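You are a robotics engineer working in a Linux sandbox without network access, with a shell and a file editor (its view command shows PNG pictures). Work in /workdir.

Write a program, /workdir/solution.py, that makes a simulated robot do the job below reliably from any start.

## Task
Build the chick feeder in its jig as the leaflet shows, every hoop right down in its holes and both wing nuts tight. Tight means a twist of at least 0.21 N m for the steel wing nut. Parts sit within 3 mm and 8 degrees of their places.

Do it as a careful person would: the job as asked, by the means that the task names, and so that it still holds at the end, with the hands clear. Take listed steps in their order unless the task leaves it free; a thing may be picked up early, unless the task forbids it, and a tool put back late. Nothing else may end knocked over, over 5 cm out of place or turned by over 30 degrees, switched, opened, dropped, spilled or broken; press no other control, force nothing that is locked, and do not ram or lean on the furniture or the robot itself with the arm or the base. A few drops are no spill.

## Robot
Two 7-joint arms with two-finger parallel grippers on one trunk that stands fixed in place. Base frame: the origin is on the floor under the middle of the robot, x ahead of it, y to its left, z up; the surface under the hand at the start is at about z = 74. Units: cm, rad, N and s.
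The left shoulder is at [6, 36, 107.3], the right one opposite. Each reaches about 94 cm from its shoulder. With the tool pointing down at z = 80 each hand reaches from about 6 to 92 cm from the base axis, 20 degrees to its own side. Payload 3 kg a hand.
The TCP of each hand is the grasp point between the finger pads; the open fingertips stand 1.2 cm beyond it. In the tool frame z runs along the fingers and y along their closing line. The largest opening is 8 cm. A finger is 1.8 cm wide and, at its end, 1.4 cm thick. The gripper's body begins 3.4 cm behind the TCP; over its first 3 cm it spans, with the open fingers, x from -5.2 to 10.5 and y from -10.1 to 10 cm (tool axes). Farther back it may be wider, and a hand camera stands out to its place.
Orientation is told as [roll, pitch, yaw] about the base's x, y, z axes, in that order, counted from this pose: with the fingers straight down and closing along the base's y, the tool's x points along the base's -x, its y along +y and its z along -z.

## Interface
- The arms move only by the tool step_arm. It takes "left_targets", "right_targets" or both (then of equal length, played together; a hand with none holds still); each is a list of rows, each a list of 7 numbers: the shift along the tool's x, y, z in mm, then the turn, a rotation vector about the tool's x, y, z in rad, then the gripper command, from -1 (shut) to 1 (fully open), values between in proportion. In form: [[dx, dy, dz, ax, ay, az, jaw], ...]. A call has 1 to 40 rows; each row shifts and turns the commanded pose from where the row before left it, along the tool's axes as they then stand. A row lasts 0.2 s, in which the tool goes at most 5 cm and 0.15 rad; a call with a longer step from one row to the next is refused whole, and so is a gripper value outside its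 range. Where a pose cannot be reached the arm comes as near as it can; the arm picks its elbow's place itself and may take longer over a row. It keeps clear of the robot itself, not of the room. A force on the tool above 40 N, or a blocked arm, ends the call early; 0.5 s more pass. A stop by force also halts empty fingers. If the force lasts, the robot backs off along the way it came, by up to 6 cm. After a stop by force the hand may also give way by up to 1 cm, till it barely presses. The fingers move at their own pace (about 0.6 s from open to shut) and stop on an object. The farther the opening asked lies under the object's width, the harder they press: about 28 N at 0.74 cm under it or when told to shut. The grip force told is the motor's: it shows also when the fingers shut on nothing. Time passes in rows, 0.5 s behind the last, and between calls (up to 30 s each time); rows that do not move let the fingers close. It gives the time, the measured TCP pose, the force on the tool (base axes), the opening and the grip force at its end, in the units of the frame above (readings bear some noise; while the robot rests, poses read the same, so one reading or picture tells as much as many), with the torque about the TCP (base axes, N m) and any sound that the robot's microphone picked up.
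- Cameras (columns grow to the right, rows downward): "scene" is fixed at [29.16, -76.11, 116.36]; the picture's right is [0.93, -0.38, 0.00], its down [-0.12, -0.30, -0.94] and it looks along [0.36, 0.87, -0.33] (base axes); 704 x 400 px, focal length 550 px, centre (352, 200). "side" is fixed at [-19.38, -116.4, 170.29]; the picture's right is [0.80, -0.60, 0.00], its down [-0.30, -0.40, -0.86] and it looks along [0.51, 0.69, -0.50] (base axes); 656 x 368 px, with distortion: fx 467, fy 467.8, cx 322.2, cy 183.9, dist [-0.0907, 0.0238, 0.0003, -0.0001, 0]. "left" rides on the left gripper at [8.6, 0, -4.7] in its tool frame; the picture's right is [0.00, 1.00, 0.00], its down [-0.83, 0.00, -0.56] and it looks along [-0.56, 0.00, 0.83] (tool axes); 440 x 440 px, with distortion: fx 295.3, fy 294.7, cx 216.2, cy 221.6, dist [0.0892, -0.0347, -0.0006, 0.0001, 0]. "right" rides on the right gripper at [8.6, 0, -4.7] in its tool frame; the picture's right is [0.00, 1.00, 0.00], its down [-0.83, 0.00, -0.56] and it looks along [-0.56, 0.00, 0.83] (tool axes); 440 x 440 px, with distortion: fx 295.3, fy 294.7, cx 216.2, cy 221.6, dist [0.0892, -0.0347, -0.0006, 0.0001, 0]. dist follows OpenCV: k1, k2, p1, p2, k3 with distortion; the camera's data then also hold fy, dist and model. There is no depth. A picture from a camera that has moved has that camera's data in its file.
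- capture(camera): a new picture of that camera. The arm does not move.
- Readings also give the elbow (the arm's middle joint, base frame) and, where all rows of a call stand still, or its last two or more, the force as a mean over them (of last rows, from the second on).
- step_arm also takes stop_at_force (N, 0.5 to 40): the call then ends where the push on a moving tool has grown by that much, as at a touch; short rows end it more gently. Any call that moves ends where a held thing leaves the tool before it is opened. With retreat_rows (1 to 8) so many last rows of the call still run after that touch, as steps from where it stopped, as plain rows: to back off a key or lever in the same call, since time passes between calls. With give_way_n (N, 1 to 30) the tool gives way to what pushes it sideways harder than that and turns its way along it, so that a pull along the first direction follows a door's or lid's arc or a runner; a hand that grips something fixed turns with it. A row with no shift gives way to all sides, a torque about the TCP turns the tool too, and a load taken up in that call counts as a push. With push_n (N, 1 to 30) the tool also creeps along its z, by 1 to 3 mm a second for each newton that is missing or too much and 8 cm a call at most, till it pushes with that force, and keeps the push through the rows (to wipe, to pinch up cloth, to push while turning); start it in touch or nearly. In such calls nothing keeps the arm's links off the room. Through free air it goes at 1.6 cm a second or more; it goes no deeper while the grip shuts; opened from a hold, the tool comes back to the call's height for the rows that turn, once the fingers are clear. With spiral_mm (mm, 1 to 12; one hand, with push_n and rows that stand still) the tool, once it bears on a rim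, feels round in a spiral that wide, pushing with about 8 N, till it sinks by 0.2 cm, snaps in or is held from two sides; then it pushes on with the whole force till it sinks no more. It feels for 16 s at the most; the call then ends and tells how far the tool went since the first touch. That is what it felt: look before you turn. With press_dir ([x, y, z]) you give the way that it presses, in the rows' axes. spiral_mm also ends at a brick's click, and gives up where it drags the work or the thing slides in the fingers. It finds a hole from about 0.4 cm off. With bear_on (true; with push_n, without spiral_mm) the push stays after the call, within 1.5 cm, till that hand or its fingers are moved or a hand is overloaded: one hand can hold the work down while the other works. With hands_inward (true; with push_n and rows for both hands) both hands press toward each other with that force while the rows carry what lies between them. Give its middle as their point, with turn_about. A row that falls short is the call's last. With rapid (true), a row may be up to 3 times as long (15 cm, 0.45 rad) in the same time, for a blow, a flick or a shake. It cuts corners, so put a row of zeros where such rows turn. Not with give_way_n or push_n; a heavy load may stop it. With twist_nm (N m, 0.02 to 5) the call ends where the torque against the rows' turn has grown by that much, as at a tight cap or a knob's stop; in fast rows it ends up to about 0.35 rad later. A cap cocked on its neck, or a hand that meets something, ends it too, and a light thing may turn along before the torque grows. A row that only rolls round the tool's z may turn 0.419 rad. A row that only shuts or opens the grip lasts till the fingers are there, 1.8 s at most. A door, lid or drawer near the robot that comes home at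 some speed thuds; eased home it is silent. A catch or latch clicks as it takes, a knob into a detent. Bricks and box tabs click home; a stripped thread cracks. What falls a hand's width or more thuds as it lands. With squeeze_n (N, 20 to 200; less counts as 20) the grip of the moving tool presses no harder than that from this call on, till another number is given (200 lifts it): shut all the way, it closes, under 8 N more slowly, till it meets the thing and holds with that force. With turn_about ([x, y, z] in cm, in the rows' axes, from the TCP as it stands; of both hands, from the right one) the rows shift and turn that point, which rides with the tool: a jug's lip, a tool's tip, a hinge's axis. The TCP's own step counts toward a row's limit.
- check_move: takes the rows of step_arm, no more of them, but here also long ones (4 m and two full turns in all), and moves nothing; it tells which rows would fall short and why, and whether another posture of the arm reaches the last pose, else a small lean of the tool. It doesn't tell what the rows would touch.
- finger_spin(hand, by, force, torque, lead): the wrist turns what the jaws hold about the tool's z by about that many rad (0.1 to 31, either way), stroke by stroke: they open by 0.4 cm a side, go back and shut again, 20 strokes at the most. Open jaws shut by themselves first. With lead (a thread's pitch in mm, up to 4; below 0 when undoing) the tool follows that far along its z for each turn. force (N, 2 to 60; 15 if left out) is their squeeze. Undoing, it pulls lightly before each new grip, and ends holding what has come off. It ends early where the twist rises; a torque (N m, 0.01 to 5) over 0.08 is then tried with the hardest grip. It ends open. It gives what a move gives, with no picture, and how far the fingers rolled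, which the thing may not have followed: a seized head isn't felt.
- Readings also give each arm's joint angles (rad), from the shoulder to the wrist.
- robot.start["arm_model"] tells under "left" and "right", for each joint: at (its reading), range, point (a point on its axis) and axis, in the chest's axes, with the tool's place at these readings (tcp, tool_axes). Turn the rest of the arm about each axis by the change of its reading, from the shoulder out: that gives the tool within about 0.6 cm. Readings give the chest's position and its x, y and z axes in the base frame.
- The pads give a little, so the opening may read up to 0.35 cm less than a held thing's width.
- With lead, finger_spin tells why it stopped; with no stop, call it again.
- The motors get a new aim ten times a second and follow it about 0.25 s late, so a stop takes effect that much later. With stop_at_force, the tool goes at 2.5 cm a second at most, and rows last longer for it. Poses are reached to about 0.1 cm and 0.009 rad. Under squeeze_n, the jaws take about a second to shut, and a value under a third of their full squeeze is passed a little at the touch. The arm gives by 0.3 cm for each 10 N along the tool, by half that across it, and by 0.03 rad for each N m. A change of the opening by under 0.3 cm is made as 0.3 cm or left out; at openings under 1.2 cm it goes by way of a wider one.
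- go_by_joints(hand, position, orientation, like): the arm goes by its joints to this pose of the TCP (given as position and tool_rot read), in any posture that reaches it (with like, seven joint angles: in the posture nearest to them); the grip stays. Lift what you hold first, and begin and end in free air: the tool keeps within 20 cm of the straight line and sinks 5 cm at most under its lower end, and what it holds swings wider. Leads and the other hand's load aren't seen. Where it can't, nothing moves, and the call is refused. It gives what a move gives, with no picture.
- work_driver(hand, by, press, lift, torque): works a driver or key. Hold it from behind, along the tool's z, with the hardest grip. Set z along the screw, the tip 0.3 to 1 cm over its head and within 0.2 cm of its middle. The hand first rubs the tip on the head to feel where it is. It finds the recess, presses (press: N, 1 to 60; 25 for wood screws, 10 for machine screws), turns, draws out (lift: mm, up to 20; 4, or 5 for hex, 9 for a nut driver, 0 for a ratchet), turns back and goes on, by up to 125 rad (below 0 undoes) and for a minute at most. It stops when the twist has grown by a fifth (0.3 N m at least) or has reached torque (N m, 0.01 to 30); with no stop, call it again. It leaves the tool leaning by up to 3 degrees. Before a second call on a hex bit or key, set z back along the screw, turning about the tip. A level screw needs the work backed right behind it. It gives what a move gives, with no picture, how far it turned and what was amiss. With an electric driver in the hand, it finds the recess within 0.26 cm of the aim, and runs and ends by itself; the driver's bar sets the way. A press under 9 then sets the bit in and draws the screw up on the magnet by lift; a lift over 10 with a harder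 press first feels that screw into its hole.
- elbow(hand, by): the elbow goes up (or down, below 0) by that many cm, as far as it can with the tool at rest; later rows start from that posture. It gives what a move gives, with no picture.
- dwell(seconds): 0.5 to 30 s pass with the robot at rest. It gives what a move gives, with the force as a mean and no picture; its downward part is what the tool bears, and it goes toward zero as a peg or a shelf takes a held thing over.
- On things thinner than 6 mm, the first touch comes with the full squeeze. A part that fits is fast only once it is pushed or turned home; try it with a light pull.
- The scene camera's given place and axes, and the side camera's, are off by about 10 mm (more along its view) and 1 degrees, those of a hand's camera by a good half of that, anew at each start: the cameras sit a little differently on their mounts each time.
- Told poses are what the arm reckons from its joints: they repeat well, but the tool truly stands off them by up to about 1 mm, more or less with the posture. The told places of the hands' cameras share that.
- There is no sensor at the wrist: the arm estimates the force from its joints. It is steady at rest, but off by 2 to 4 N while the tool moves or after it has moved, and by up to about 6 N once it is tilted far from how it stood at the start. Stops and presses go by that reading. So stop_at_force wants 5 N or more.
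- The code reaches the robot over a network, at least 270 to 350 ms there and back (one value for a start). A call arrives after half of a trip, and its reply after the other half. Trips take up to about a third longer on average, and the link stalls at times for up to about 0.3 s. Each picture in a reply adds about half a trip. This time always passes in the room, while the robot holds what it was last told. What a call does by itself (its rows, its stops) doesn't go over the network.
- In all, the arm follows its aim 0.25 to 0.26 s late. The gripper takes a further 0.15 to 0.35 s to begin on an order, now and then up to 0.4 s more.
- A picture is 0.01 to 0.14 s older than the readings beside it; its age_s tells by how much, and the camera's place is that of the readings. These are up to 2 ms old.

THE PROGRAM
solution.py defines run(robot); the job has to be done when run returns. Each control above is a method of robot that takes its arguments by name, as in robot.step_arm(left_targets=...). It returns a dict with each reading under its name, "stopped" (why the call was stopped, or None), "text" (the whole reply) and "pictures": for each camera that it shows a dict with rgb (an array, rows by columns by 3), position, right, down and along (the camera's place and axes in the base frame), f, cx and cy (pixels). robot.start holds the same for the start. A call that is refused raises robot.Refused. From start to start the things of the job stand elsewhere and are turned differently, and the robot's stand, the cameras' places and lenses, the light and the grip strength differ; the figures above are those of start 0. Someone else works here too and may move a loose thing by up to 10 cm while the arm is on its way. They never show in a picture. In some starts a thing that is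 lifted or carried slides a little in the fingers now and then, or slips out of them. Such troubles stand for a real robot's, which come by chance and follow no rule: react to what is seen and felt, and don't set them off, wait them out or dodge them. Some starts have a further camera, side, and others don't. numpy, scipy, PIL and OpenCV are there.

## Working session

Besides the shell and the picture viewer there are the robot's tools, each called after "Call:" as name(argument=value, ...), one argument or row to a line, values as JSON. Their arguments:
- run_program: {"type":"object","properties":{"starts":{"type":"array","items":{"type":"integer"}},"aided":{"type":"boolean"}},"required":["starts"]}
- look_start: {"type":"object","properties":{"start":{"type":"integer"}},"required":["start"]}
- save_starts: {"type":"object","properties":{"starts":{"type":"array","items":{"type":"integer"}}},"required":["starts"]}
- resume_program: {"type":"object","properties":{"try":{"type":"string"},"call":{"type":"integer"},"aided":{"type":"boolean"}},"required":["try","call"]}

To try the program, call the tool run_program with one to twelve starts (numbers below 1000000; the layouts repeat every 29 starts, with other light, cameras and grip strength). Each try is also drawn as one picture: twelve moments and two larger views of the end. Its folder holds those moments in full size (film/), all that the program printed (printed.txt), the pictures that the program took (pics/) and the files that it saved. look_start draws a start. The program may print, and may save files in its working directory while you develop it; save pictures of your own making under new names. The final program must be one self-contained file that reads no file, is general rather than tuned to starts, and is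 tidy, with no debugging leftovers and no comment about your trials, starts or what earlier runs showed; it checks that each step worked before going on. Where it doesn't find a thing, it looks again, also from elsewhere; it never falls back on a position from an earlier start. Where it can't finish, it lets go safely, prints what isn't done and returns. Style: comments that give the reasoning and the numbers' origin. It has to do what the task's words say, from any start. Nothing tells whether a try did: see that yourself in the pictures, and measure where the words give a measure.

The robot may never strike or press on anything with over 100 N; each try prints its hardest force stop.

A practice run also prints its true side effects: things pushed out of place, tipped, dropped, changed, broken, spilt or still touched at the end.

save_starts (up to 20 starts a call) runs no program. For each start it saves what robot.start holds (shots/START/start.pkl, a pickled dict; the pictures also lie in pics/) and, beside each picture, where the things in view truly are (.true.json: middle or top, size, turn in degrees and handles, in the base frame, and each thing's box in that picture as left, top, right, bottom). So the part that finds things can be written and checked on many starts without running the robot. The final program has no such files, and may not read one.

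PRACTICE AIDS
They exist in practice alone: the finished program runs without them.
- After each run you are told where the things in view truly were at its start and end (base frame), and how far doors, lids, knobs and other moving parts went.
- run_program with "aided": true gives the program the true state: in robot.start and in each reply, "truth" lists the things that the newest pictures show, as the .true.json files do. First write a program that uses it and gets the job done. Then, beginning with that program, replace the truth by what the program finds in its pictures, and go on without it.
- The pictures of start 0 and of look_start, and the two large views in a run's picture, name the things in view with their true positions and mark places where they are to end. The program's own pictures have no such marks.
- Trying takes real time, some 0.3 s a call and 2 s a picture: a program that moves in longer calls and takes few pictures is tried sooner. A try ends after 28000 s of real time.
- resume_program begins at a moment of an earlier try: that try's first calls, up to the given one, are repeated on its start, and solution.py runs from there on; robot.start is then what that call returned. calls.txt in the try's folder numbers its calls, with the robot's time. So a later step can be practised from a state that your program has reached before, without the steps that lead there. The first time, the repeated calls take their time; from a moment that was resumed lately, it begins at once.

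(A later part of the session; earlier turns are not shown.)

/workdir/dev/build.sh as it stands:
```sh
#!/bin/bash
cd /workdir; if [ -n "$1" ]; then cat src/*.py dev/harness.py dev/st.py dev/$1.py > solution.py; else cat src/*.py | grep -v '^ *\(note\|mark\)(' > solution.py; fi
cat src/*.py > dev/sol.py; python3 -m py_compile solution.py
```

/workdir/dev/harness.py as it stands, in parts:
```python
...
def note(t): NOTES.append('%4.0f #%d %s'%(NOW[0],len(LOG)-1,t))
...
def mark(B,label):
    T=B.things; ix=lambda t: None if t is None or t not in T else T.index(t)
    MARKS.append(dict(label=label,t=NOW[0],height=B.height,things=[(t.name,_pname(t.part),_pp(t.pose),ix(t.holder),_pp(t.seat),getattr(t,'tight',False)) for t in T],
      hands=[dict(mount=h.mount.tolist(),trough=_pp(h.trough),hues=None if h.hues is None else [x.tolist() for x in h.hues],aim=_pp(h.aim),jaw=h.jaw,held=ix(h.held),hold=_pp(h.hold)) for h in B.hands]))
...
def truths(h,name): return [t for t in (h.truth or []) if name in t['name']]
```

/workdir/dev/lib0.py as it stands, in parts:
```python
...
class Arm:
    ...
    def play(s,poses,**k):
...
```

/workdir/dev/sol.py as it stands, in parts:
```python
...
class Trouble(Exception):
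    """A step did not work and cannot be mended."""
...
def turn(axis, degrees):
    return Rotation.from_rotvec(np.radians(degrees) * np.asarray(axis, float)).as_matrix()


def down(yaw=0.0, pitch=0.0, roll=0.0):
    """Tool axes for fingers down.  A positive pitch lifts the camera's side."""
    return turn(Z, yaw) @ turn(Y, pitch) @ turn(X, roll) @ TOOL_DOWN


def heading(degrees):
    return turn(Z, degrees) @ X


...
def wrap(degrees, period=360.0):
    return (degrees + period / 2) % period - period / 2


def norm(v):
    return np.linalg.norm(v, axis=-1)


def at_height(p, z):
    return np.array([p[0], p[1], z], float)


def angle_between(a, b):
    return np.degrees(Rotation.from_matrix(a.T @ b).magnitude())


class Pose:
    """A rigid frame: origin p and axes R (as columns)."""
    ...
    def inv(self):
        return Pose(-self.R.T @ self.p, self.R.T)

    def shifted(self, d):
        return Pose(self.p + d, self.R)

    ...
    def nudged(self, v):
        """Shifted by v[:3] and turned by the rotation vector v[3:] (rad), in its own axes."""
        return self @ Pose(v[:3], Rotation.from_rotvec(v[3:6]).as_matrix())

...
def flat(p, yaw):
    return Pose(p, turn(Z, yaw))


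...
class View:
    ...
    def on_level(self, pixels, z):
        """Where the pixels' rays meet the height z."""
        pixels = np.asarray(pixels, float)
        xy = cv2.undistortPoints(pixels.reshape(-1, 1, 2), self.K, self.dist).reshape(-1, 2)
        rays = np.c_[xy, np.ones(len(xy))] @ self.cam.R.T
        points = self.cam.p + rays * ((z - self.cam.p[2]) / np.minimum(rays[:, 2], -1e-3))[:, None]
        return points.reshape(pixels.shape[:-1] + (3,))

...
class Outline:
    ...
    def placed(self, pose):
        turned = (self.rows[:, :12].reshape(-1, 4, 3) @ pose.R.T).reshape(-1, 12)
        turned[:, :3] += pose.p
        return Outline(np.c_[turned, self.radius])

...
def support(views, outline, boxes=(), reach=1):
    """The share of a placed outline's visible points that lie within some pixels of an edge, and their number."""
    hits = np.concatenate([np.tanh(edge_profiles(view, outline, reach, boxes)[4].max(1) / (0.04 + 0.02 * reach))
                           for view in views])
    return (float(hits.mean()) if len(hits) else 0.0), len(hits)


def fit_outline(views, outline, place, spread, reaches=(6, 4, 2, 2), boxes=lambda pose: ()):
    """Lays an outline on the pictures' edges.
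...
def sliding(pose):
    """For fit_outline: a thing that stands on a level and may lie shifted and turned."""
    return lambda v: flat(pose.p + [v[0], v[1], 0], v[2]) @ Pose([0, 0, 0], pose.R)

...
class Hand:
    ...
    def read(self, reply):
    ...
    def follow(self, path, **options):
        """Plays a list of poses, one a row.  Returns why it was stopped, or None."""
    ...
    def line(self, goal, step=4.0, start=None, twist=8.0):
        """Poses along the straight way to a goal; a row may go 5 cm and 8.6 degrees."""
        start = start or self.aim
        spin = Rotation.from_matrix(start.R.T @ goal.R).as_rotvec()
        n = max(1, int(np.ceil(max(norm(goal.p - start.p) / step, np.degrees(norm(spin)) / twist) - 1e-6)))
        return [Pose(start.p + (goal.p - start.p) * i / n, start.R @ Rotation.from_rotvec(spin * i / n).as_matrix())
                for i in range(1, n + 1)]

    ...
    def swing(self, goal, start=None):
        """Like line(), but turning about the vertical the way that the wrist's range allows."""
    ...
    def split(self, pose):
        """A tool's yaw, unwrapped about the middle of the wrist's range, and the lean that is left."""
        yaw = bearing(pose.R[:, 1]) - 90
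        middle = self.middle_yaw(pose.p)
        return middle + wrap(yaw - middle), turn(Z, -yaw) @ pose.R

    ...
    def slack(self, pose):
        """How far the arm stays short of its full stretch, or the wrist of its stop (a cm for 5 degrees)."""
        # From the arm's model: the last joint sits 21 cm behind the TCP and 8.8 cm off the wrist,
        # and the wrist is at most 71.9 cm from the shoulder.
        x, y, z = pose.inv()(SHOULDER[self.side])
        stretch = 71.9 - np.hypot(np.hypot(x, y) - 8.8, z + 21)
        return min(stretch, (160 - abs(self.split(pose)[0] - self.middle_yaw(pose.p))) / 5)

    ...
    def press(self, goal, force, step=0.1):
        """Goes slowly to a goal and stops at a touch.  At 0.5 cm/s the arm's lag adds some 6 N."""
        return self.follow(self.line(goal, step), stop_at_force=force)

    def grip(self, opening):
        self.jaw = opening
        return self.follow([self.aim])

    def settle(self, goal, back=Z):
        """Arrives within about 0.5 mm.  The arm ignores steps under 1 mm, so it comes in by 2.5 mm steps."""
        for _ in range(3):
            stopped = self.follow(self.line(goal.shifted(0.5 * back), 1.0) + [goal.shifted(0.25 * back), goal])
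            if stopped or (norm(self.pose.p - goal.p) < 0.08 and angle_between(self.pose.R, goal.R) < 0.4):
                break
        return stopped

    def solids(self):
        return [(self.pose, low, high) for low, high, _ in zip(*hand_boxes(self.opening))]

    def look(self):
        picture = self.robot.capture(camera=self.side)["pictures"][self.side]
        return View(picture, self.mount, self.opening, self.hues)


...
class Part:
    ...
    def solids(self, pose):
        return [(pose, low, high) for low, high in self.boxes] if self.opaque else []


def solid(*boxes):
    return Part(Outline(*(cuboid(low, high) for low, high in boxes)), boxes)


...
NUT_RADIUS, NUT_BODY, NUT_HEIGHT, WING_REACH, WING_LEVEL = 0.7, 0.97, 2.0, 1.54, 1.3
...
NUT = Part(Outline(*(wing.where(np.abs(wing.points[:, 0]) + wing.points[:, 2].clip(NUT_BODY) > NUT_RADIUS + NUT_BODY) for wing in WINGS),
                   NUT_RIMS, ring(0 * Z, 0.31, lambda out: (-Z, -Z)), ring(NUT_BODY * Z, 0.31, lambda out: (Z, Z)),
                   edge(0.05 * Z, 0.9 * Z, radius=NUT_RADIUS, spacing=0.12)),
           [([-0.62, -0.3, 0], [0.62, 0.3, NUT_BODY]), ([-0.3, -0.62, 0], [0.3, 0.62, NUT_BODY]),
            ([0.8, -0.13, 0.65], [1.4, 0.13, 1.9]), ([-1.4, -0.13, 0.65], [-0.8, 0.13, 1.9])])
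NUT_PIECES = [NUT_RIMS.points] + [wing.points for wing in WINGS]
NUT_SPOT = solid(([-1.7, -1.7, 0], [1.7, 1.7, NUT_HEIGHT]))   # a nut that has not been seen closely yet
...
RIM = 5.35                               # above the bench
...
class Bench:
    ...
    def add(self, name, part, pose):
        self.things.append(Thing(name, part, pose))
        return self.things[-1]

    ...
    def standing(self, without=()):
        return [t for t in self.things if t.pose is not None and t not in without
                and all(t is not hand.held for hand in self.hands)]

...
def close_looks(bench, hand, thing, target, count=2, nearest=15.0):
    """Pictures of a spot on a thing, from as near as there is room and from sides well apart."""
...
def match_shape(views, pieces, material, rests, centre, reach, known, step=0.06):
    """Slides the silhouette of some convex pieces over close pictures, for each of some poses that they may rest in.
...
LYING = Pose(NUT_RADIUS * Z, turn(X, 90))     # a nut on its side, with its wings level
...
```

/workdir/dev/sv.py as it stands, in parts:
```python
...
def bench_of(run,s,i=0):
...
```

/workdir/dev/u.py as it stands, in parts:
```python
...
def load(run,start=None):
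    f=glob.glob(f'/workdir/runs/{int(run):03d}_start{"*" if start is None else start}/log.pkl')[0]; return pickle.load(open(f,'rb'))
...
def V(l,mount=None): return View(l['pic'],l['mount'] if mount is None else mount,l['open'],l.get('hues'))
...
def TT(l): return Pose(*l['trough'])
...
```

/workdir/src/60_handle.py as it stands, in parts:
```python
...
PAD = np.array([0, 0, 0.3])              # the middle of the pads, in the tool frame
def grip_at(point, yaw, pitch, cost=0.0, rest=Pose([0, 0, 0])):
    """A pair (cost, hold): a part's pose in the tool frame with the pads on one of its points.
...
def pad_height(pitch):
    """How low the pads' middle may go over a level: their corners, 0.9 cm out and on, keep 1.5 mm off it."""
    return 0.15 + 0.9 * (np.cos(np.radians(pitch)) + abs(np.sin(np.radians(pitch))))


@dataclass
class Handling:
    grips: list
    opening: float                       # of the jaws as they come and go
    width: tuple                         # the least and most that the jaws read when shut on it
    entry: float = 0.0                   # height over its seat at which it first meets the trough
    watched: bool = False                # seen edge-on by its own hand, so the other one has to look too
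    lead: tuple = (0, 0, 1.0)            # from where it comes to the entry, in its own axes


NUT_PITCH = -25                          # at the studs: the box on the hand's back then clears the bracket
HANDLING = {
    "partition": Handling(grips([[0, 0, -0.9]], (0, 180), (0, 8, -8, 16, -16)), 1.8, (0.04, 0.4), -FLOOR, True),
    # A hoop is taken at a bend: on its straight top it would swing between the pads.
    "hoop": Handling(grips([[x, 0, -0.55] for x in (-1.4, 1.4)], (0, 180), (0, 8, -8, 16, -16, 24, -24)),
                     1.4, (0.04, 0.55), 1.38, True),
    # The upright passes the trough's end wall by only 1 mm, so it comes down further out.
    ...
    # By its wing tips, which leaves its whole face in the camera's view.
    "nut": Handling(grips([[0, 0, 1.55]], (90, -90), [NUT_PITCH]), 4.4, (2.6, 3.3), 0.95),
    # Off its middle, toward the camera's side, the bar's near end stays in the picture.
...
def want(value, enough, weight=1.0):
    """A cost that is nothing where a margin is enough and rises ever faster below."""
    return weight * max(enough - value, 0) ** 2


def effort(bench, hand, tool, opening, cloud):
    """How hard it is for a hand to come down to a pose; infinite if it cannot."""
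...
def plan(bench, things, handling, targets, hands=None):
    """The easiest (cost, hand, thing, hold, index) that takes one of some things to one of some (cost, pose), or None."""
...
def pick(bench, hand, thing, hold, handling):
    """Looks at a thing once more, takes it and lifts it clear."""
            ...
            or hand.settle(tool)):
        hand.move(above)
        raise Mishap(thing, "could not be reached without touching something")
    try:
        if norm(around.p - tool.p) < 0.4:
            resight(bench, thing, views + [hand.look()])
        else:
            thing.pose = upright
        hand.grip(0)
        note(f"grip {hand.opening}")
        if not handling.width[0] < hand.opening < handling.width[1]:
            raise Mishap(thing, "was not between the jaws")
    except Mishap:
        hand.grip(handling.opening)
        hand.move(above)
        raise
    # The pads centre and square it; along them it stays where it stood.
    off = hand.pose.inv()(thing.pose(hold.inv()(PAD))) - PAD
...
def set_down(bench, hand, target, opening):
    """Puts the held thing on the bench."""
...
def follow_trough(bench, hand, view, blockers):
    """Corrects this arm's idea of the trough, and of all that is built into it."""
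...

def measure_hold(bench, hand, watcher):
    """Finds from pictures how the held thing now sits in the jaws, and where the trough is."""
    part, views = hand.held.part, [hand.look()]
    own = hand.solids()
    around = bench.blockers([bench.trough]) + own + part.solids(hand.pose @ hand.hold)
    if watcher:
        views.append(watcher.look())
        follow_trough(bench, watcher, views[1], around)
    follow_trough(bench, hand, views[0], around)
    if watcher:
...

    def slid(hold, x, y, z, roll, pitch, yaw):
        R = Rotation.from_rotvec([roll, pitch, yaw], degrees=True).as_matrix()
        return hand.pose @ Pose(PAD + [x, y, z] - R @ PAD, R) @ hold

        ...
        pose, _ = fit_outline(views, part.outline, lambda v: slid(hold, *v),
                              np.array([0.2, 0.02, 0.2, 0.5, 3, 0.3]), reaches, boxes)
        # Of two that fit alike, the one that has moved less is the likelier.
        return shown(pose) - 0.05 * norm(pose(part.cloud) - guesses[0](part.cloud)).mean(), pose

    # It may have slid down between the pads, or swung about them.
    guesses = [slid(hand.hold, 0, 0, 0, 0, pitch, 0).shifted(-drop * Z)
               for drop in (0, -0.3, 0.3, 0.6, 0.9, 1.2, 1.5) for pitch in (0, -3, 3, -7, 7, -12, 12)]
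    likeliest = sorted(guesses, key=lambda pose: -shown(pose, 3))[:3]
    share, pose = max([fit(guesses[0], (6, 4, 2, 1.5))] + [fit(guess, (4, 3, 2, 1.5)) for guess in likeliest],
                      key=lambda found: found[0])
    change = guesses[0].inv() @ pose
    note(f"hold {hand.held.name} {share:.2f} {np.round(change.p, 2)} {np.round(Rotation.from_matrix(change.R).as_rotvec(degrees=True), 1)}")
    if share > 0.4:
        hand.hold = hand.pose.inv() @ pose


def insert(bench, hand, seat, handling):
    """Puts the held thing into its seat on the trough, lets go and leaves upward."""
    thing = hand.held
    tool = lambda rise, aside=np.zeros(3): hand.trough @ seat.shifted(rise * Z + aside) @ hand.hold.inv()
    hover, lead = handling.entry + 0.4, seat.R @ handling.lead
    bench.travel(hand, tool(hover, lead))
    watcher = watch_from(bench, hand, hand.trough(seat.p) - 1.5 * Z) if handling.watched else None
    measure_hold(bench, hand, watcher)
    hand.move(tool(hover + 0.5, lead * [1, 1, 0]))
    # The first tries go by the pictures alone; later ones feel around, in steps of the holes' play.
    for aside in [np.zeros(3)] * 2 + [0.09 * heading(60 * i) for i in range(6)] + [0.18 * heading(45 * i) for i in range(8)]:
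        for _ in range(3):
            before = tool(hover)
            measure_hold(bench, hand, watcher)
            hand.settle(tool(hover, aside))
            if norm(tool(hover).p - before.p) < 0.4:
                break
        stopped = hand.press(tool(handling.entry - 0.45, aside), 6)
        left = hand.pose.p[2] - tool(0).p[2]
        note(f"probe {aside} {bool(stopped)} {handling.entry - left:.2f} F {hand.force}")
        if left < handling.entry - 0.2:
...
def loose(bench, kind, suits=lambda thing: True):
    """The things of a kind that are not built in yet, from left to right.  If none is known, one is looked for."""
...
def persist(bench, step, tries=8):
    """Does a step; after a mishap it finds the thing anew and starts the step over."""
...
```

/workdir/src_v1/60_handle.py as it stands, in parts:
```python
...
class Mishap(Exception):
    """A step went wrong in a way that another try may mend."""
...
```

View /workdir/dev/a.png

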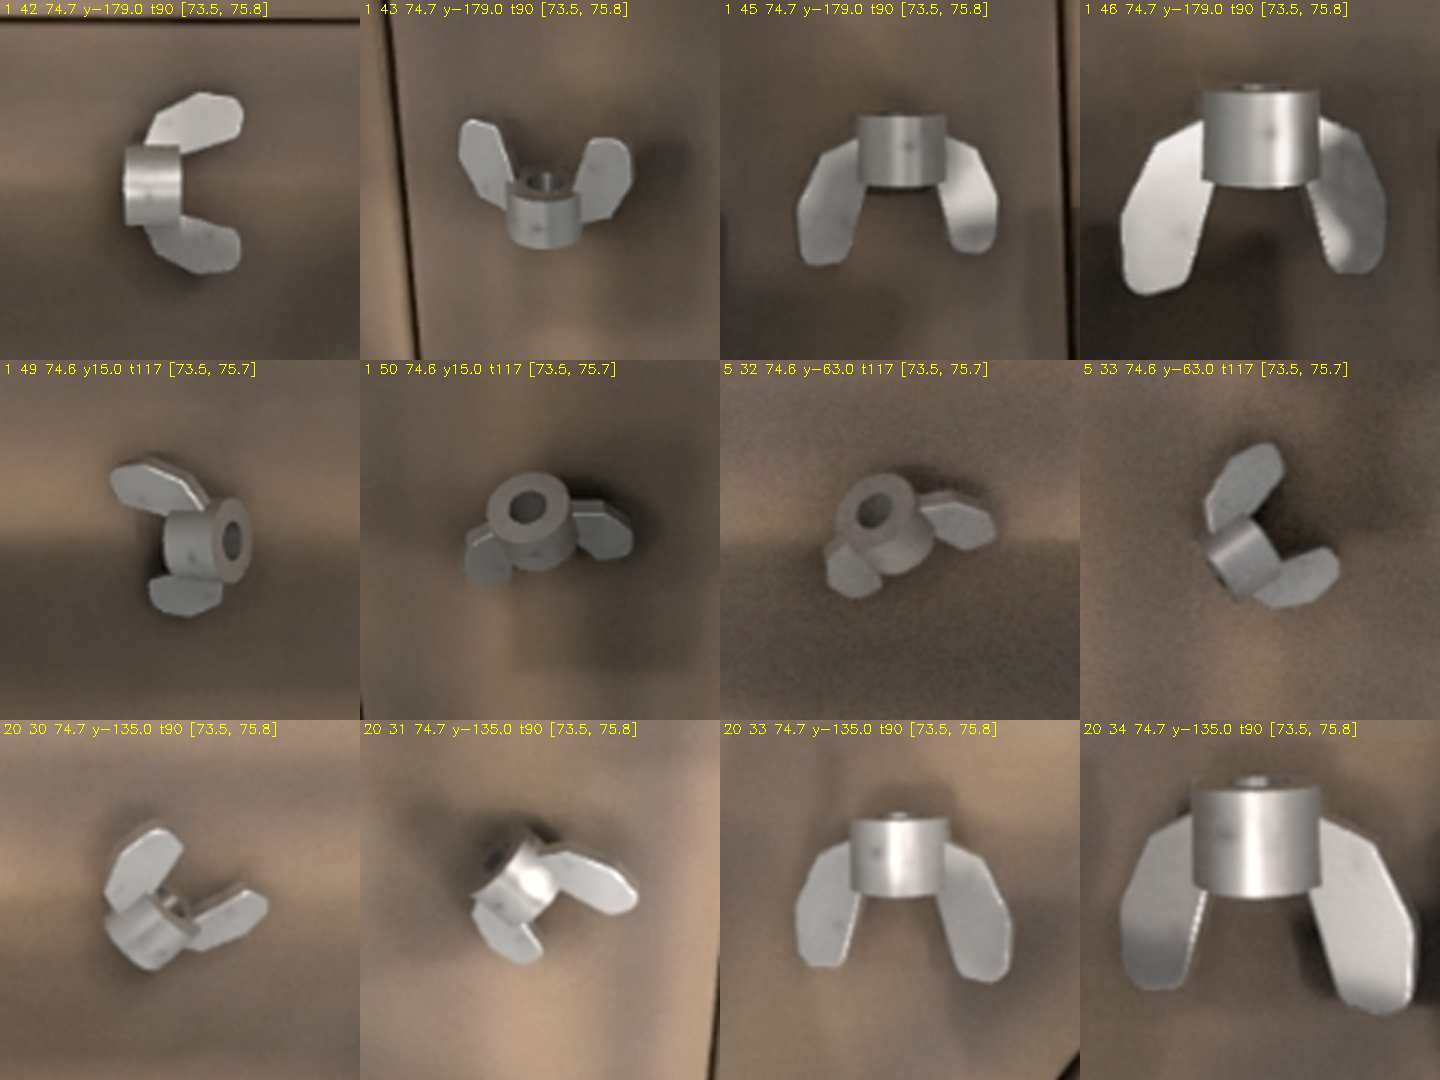

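```bash
cd /workdir
cat > src/70_nuts.py <<'E'


# ------------------------------------------------------------- the wing nuts

BETWEEN_TIPS = WING_LEVEL * Z


def resting(R):
    """A nut with some axes that rests on the level z = 0, with the middle of its wing tips over the origin."""
    points = (NUT.outline.points - BETWEEN_TIPS) @ R.T
    return Pose(-R @ BETWEEN_TIPS - points[:, 2].min() * Z, R)


# It stands, lies with its wings level, lies rolled onto either wing, or lies on both wings with its base up.
STANDING, LYING, *ASKEW = [resting(turn(X, tilt) @ turn(Z, spin)) for tilt, spin in ((0, 0), (90, 0), (90, 19), (90, -19), (117, 0))]
# Near the bench the hand can pitch from -27 degrees, where its camera comes near it, to 46, where
# the box on its back does.  That turns a lying nut to within 17 degrees of upright; it falls the rest.
LOW_PITCH, HIGH_PITCH = -27, 46
BY_TIPS = list(itertools.product((-90, 90), (-12, 0, 12, HIGH_PITCH), [0]))
# A nut may lie so near the jig that the fingers only fit if they take it with part of their width.
ANY_WAY = list(itertools.product(range(0, 360, 15), (-24, -17, -9, 0, 8, 16, 26, 38), (0, -0.4, 0.4, -0.65, 0.65)))
FEEDER = solid(([-12.6, -3.6, 0], [12.6, 3.6, 4.6]), ([-12.6, -2, 0], [12.6, 2, 8.6]))   # all that will stand on the trough


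def off_the_bench(rest, ways):
    """How to take a resting nut in some ways (yaw, pitch, aside): midway between the points that the pads will meet."""
    points, found = rest(NUT.outline.points), []
    for yaw, pitch, aside in ways:
        along = points @ heading(yaw + 90)
        ends = [np.average(points, axis=0, weights=np.exp(k * along / 0.08)) for k in (-1, 1)]
        askew = abs((ends[1] - ends[0]) @ heading(yaw))
        middle = (ends[0] + ends[1]) / 2 + aside * heading(yaw)
        found.append(grip_at(at_height(middle, pad_height(pitch)), yaw, pitch, 2 * askew + 10 * aside ** 2, rest))
    return Handling(found, 4.2, (2.5 if ways is BY_TIPS else 1.0, 3.3), grounded=rest.R[2, 2] < 0.7)


def fit_nut(bench, nut, views, level):
    """The best (merit, pose) for a nut that stands or lies on a level, near where it is thought to be."""
    others, blockers, fits = bench.standing([nut]), bench.blockers([nut]), []
    # The sides of an upright nut mirror the wood; only what faces up looks like steel.
    tops = [piece[piece[:, 2] > low] for piece, low in zip(NUT_PIECES, (0.9, 1.6, 1.6))]
    for rest in [STANDING, LYING] + ASKEW:
        pieces, yaws = (tops, range(0, 180, 15)) if rest is STANDING else (NUT_PIECES, range(0, 360, 15))
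        for share, guess in match_shape(views, pieces, "steel", [flat(level * Z, yaw) @ rest for yaw in yaws], nut.middle, 3.0, others)[:2]:
            place = lambda v: sliding(guess)(v).nudged([0, 0, 0, 0, 0, np.radians(v[3])]).shifted(v[4] * Z)
            spin = 6 if abs(rest.R[2, 2]) < 0.1 else 0.01
            pose, edges = fit_outline(views, NUT.outline, place, np.array([0.1, 0.1, 6, spin, 0.05]), (5, 3, 2, 1.5),
                                      lambda pose: NUT.solids(pose) + blockers)
            fits.append((edges + 0.2 * share, pose))
    note(f"study {[round(float(f[0]), 2) for f in fits]}")
    return max(fits, key=lambda fit: fit[0])


def study_nut(bench, nut):
    """Finds out from close by where a nut is, and returns how it rests."""
    hand = max(bench.hands, key=lambda hand: min(hand.slack(Pose(nut.middle + 8 * Z, down())), 8) - norm(hand.aim.p - nut.middle) / 8)
    views, level = close_looks(bench, hand, nut, at_height(nut.middle, bench.height + 0.7)), hand.trough.p[2] - RIM
    merit, pose = fit_nut(bench, nut, views, level) if views else (0, None)
    note(f"  {hand.side} {pose and np.round(pose(Z), 1)} {pose and np.round(pose.R[2], 2)}")
    if merit < 0.78:                     # nuts reach 0.9 and more, other things 0.7 at the most
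        if nut.part is NUT_SPOT:
            bench.add("blemish", NUT_SPOT, nut.pose)   # so that the next search passes over it
        raise Mishap(nut, "is not where it seemed to be")
    rest = resting(turn(Z, -pose.yaw) @ pose.R)
    nut.part, nut.pose = NUT, flat(at_height(pose(BETWEEN_TIPS), level), pose.yaw) @ rest
    return rest


def beside_feeder(bench, nut):
    return np.vstack([bench.cloud([nut]), bench.trough.pose(FEEDER.cloud)])


def ease(bench, pose, handling, hands, cloud):
    return min(effort(bench, hand, pose @ hold.inv(), handling.opening, cloud) for hand in hands for _, hold in handling.grips)


def free_spots(bench, nut, rest, handling, hands):
    """Pairs (cost, flat pose) on the near half of the bench where one of some hands could take a resting nut."""
    cloud, spots = beside_feeder(bench, nut), []
    for x, y in itertools.product((38, 44, 50, 58), range(-42, 43, 7)):
        space = norm(cloud[:, :2] - [x, y]).min()
        for yaw in range(0, 360, 45) if space > 5 else ():
            spot = flat([x, y, bench.height], yaw)
            cost = ease(bench, spot @ rest, handling, hands, cloud)
            if cost < np.inf:
                spots.append((cost + want(space, 13, 0.03) + norm(spot.p - nut.pose.p) / 20, spot))
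    return sorted(spots, key=lambda spot: spot[0])


def stand_up(bench, nut, hand):
    """Moves and turns a nut until it stands upright where a hand can take it.  Returns False if it is hemmed in."""
    to_stud = STANDING, HANDLING["nut"], [hand]
    to_turn = LYING, off_the_bench(LYING, [(-90, HIGH_PITCH, 0)]), bench.hands
    for _ in range(8):
        rest = study_nut(bench, nut)
        tilt = np.degrees(np.arccos(np.clip(rest.R[2, 2], -1, 1)))
        # Each option: the ways to take it, the angle to turn it up by, and what has to be possible afterward.
        if tilt > 100:
            options = [(BY_TIPS, tilt - 90, to_turn), (ANY_WAY, 0, to_turn)]
        elif tilt > 45:
            options = [(BY_TIPS, HIGH_PITCH - LOW_PITCH, to_stud), (ANY_WAY, 0, to_turn)]
        elif ease(bench, nut.pose, HANDLING["nut"], [hand], beside_feeder(bench, nut)) > 2:
            options = [(ANY_WAY, 0, to_stud)]
        else:
            return True
        for ways, angle, next_step in options:
            handling, release = off_the_bench(rest, ways), resting(turn(X, -angle) @ rest.R)
            targets = [(cost, spot @ release) for cost, spot in free_spots(bench, nut, *next_step)]
            choice = plan(bench, [nut], handling, targets)
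            if choice and (ways is ANY_WAY or choice[0] < 13):
                break
        else:
            return False
        cost, mover, _, hold, index = choice
        note(f"plan nut move {mover.side} {cost:.1f} turn {angle:.0f} to {np.round(targets[index][1].p)} {targets[index][1].yaw:.0f} pitch {angle_between((nut.pose @ hold.inv()).R, down(mover.split(nut.pose @ hold.inv())[0])):.0f} yaw {mover.split(nut.pose @ hold.inv())[0]:.0f}")
        pick(bench, mover, nut, hold, handling)
        set_down(bench, mover, targets[index][1], handling.opening)
    return False


def stand_nuts_up(bench):
    """Done before all else, as the hoops would bar the way to a nut that lies beside the jig."""
    for hand in bench.hands:
        persist(bench, lambda: stand_up(bench, loose(bench, "nut", lambda nut: nut.part is NUT_SPOT)[0], hand))


class Spanner:
    """A hand at a stud.  It leans away from the bracket, which lets it swing 45 degrees to either side."""

    SWING, OPENING = 45, 3.9
    TRAVEL, TURNS = 0.58, 6              # from the thread's start down to the bracket; M6 has a pitch of 1 mm

    def __init__(self, bench, hand, nut):
        self.bench, self.hand, self.nut = bench, hand, nut
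        self.start = nut.seat.p          # where the nut met the thread
        self.swing, self.sunk = 0.0, 0.0

    @property
    def yaw(self):
        return self.hand.trough.yaw + (180 if self.start[0] > 0 else 0)

    def tool(self, swing, rise=0.0):
        # The pads span the wing tips and the top of the body; 2.5 mm inward, their lowest corner clears the jig.
        R = down(self.yaw + swing, NUT_PITCH)
        pad = self.hand.trough(self.start) + (1.5 - 0.75 * self.sunk + rise) * Z + 0.25 * heading(self.yaw + swing)
        return Pose(pad - R @ PAD, R)

    def turn_to(self, swing, step=8.0, **options):
        swings = np.linspace(self.swing, swing, int(np.ceil(abs(swing - self.swing) / step)) + 1)[1:]
        stopped = self.hand.follow([self.tool(s) for s in swings], **options)
        self.swing = wrap(self.hand.split(self.hand.pose)[0] - self.yaw) if stopped else swing
        return stopped

    def wings(self):
        """Looks at the nut from above.  Returns the swing at which the pads are parallel to its wings."""
        bench, hand, nut = self.bench, self.hand, self.nut
        hand.jaw = self.OPENING
        hand.follow(hand.line(self.tool(self.swing, 2.5), 1.0) + hand.swing(self.tool(0, 5), self.tool(self.swing, 2.5)))
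        self.swing, view = 0.0, hand.look()
        blockers = bench.blockers([nut]) + hand.solids()
        follow_trough(bench, hand, view, bench.blockers([bench.trough]) + hand.solids())
        boxes, fits = (lambda pose: NUT.solids(pose) + blockers), []
        guesses = [hand.trough @ flat(self.start - self.sunk * Z, yaw) for yaw in range(0, 180, 10)]
        for guess in sorted(guesses, key=lambda pose: -support([view], NUT.outline.placed(pose), boxes(pose), 3)[0])[:4]:
            fits.append(fit_outline([view], NUT.outline, lambda v: sliding(guess)(v).shifted(v[3] * Z),
                                    np.array([0.08, 0.08, 5, 0.08]), (5, 3, 2, 1.5), boxes))
        pose, share = max(fits, key=lambda fit: fit[1])
        note(f"wings {[round(f[1], 2) for f in fits]} {np.round(hand.trough.inv()(pose.p) - self.start, 2)} {pose.yaw:.0f} {[(t['centre'], t['yaw'], t['tilt']) for t in truths(hand, 'nut') if norm(t['centre'] - nut.pose.p) < 3]}")
        if share < 0.55:
            nut.seat = None
            raise Mishap(nut, "is not on its stud")
        return wrap(pose.yaw - self.yaw - 40, 180) + 40

    def come_down(self, swing):
        self.hand.follow(self.hand.swing(self.tool(swing, 2.5)))
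        self.hand.settle(self.tool(swing))
        self.swing = swing

    def spin_down(self):
        """Quarter turns, on the wing tips and on the body by turns, until the nut is nearly seated."""
        self.wings()
        self.come_down(0)
        turned = 0.0
        while turned < 360 * self.TURNS - 140:
            start = self.swing
            self.hand.grip(0)
            self.sunk = self.TRAVEL * (turned + 90) / (360 * self.TURNS)
            stiff = self.turn_to(-self.SWING, twist_nm=0.45)
            note(f"stroke {turned:.0f} {start:.0f}->{self.swing:.0f} w {self.hand.opening} M {self.hand.moment[2]:.2f} F {self.hand.force}")
            self.hand.grip(self.OPENING)
            if stiff:
                break
            turned += start - self.swing
            self.turn_to(self.SWING)

    def tighten(self):
        """Short strokes, in which the pads' edges drive the wings, until the nut twice withstands the twist."""
        hand, held = self.hand, 0
        for _ in range(50):
            # The edges meet the wings 33 degrees past parallel; 15 degrees on, a fast nut has pried the jaws open.
            self.come_down(float(np.clip(self.wings() - 20, 28 - self.SWING, self.SWING)))
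            hand.grip(0)
            start, width = self.swing, hand.opening
            self.turn_to(start - 28, 3, twist_nm=0.9)
            loaded, pried, force = hand.moment[2], hand.opening - width, hand.force
            hand.grip(self.OPENING)
            # The told moment is off by up to 0.2 N m after a move, but the same before and after letting go.
            twist = loaded - hand.moment[2]
            note(f"tighten {start:.0f}->{self.swing:.0f} w {width} pried {pried:.2f} twist {twist:.2f} F {force} {hand.force}")
            held += twist > 0.3
            if held == 3:
                self.sunk = self.TRAVEL
                self.nut.seat = flat(self.start - self.TRAVEL * Z, self.wings() + self.yaw - hand.trough.yaw)
                return
        raise Trouble("the nut does not get tight")


def screw_on(bench, hand, seats):
    """Puts a nut on the stud on a hand's side and tightens it."""
    handling = HANDLING["nut"]
    nut = min(loose(bench, "nut"), key=lambda nut: (nut.pose.R[2, 2] < 0.7, ease(bench, nut.pose, handling, [hand], bench.cloud())))
    choice = stand_up(bench, nut, hand) and plan(bench, [nut], handling, [(0, bench.trough.pose @ seat) for seat in seats], [hand])
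    if not choice:
        raise Trouble("no hand can get at the nut")
    pick(bench, hand, nut, choice[3], handling)
    insert(bench, hand, seats[choice[4]], handling)
    mark(bench, "screw")
    spanner = Spanner(bench, hand, nut)
    spanner.spin_down()
    mark(bench, "tighten")
    spanner.tighten()
E
python3 - <<'E'
s=open('src/60_handle.py').read()
s=s.replace('''@dataclass
class Handling:''','''# Where to feel for a hole, around the place that the pictures give, in steps of the holes' play.
ALL_AROUND = [np.zeros(3)] * 2 + [0.09 * heading(60 * i) for i in range(6)] + [0.18 * heading(45 * i) for i in range(8)]
IN_LINE = [step * X + aside * Y for aside in (0, 0.08, -0.08) for step in (0, 0.11, -0.11, 0.22, -0.22, 0.33, -0.33)]


@dataclass
class Handling:''')
s=s.replace('''    lead: tuple = (0, 0, 1.0)            # from where it comes to the entry, in its own axes
''','''    lead: tuple = (0, 0, 1.0)            # from where it comes to the entry, in its own axes
    grounded: bool = False               # so low that the fingertips have to touch the bench
    level_view: bool = False             # seen from the side alone while held, so only its height can be measured
''')
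s=s.replace("4.4, (2.6, 3.3), 0.95),","4.2, (2.6, 3.3), 0.95, level_view=True),")
s=s.replace('''        hand.grip(0)
        note(f"grip''','''        if handling.grounded:
            hand.press(tool.shifted(-0.4 * Z), 5)
            note(f"ground {hand.pose.p[2] - tool.p[2]:.2f} {hand.force}")
        hand.grip(0)
        note(f"grip''')
s=s.replace("def measure_hold(bench, hand, watcher):","def measure_hold(bench, hand, watcher, level_view):")
s=s.replace("measure_hold(bench, hand, watcher)\n","measure_hold(bench, hand, watcher, handling.level_view)\n")
old=s[s.index("    def slid(hold, x, y, z"):s.index("    likeliest = ")]
new='''    def slid(hold, x, y, drop, roll, pitch, yaw):
        R = Rotation.from_rotvec([roll, pitch, yaw], degrees=True).as_matrix()
        return (hand.pose @ Pose(PAD + [x, y, 0] - R @ PAD, R) @ hold).shifted(-drop * Z)

    def shown(pose, reach=1):
        return np.mean([support([view], part.outline.placed(pose), boxes(pose), reach)[0] for view in views])

    def fit(guess, reaches):
        hold = hand.pose.inv() @ guess
        pose, _ = fit_outline(views, part.outline, lambda v: slid(hold, *v), np.array(spread), reaches, boxes)
        # Of two that fit alike, the one that has moved less is the likelier.
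        return shown(pose) - 0.05 * norm(pose(part.cloud) - guesses[0](part.cloud)).mean(), pose

    # It may have slid down between the pads, or swung about them.
    spread, swings = ([0.2, 0.02, 0.2, 0.5, 3, 0.3], (0, -3, 3, -7, 7, -12, 12))
    if level_view:
        spread, swings = [1e-3, 0.02, 0.2, 0.5, 1e-2, 1e-2], [0]
    guesses = [slid(hand.hold, 0, 0, drop, 0, swing, 0) for drop in (0, -0.3, 0.3, 0.6, 0.9, 1.2, 1.5) for swing in swings]
'''
s=s.replace(old,new)
old=s[s.index("    # The first tries go by the pictures alone"):s.index("        for _ in range(3):\n            before")]
s=s.replace(old,"    for aside in IN_LINE if handling.level_view else ALL_AROUND:\n")
open('src/60_handle.py','w').write(s)
E
dev/build.sh e11; cd dev; cat > t.py <<'E'
from sv import *
import sys,sol
for s,i,j in ((1,42,43),(1,49,50),(5,32,33),(20,30,31),(20,44,45),(0,25,26),(0,37,38)):
    L=load(21,s); B=bench_of(21,s,0); B.things=[t for t in B.things if t.name!='nut']
    views=[V(L[i]),V(L[j])]; c=views[0].on_level(views[0].K[:2,2],74.7); nut=B.add('nut',NUT_SPOT,Pose(c))
    out=[]; sol.note=out.append
    m,p=fit_nut(B,nut,views,TT(L[i]).p[2]-RIM)
    T=min([b for b in L[j]['truth'] if 'nut' in b['name']],key=lambda b:norm(np.array(b['centre'][:2])-c[:2]))
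    print(s,out,(p(Z)-T['centre']).round(2),round(wrap(p.yaw-T['yaw'],180)),T['tilt'],p.R[2].round(2),flush=True)
E
time python3 t.py
```

```text
1 ['study [0.48, 0.48, 1.03, 1.02, 0.69, 0.79, 1.05, 1.02, 0.77, 0.79]'] [ 0.03  0.03 -0.07] 0 90 [-0.36  0.93  0.  ]
1 ['study [0.65, 0.59, 0.72, 0.66, 0.68, 0.59, 0.71, 0.65, 1.04, 0.74]'] [-0.01  0.02 -0.09] 0 117 [ 0.    0.89 -0.45]
5 ['study [0.55, 0.52, 0.74, 0.67, 0.71, 0.61, 0.71, 0.64, 1.0, 0.97]'] [-0.   -0.06 -0.1 ] -1 117 [ 0.    0.89 -0.45]
20 ['study [0.51, 0.49, 0.9, 0.8, 0.95, 0.86, 0.48, 0.55, 0.51, 0.51]'] [ 0.04 -0.1  -0.12] 0 90 [0.33 0.94 0.  ]
20 ['study [0.6, 0.53, 0.92, 0.68, 1.01, 0.83, 0.66, 0.69, 0.57, 0.56]'] [-0.15 -0.09 -0.1 ] 1 90 [0.35 0.94 0.  ]
0 ['study [0.94, 0.92, 0.45, 0.4, 0.38, 0.38, 0.41, 0.41, 0.48, 0.48]'] [-0.06 -0.03 -0.13] 0 0 [0. 0. 1.]
0 ['study [0.53, 0.54, 1.02, 0.86, 0.66, 0.7, 1.03, 0.94, 0.68, 0.66]'] [-0.07 -0.   -0.12] 0 90 [-0.34  0.94  0.  ]
real	0m6.992s
user	0m5.506s
sys	0m1.165s
```

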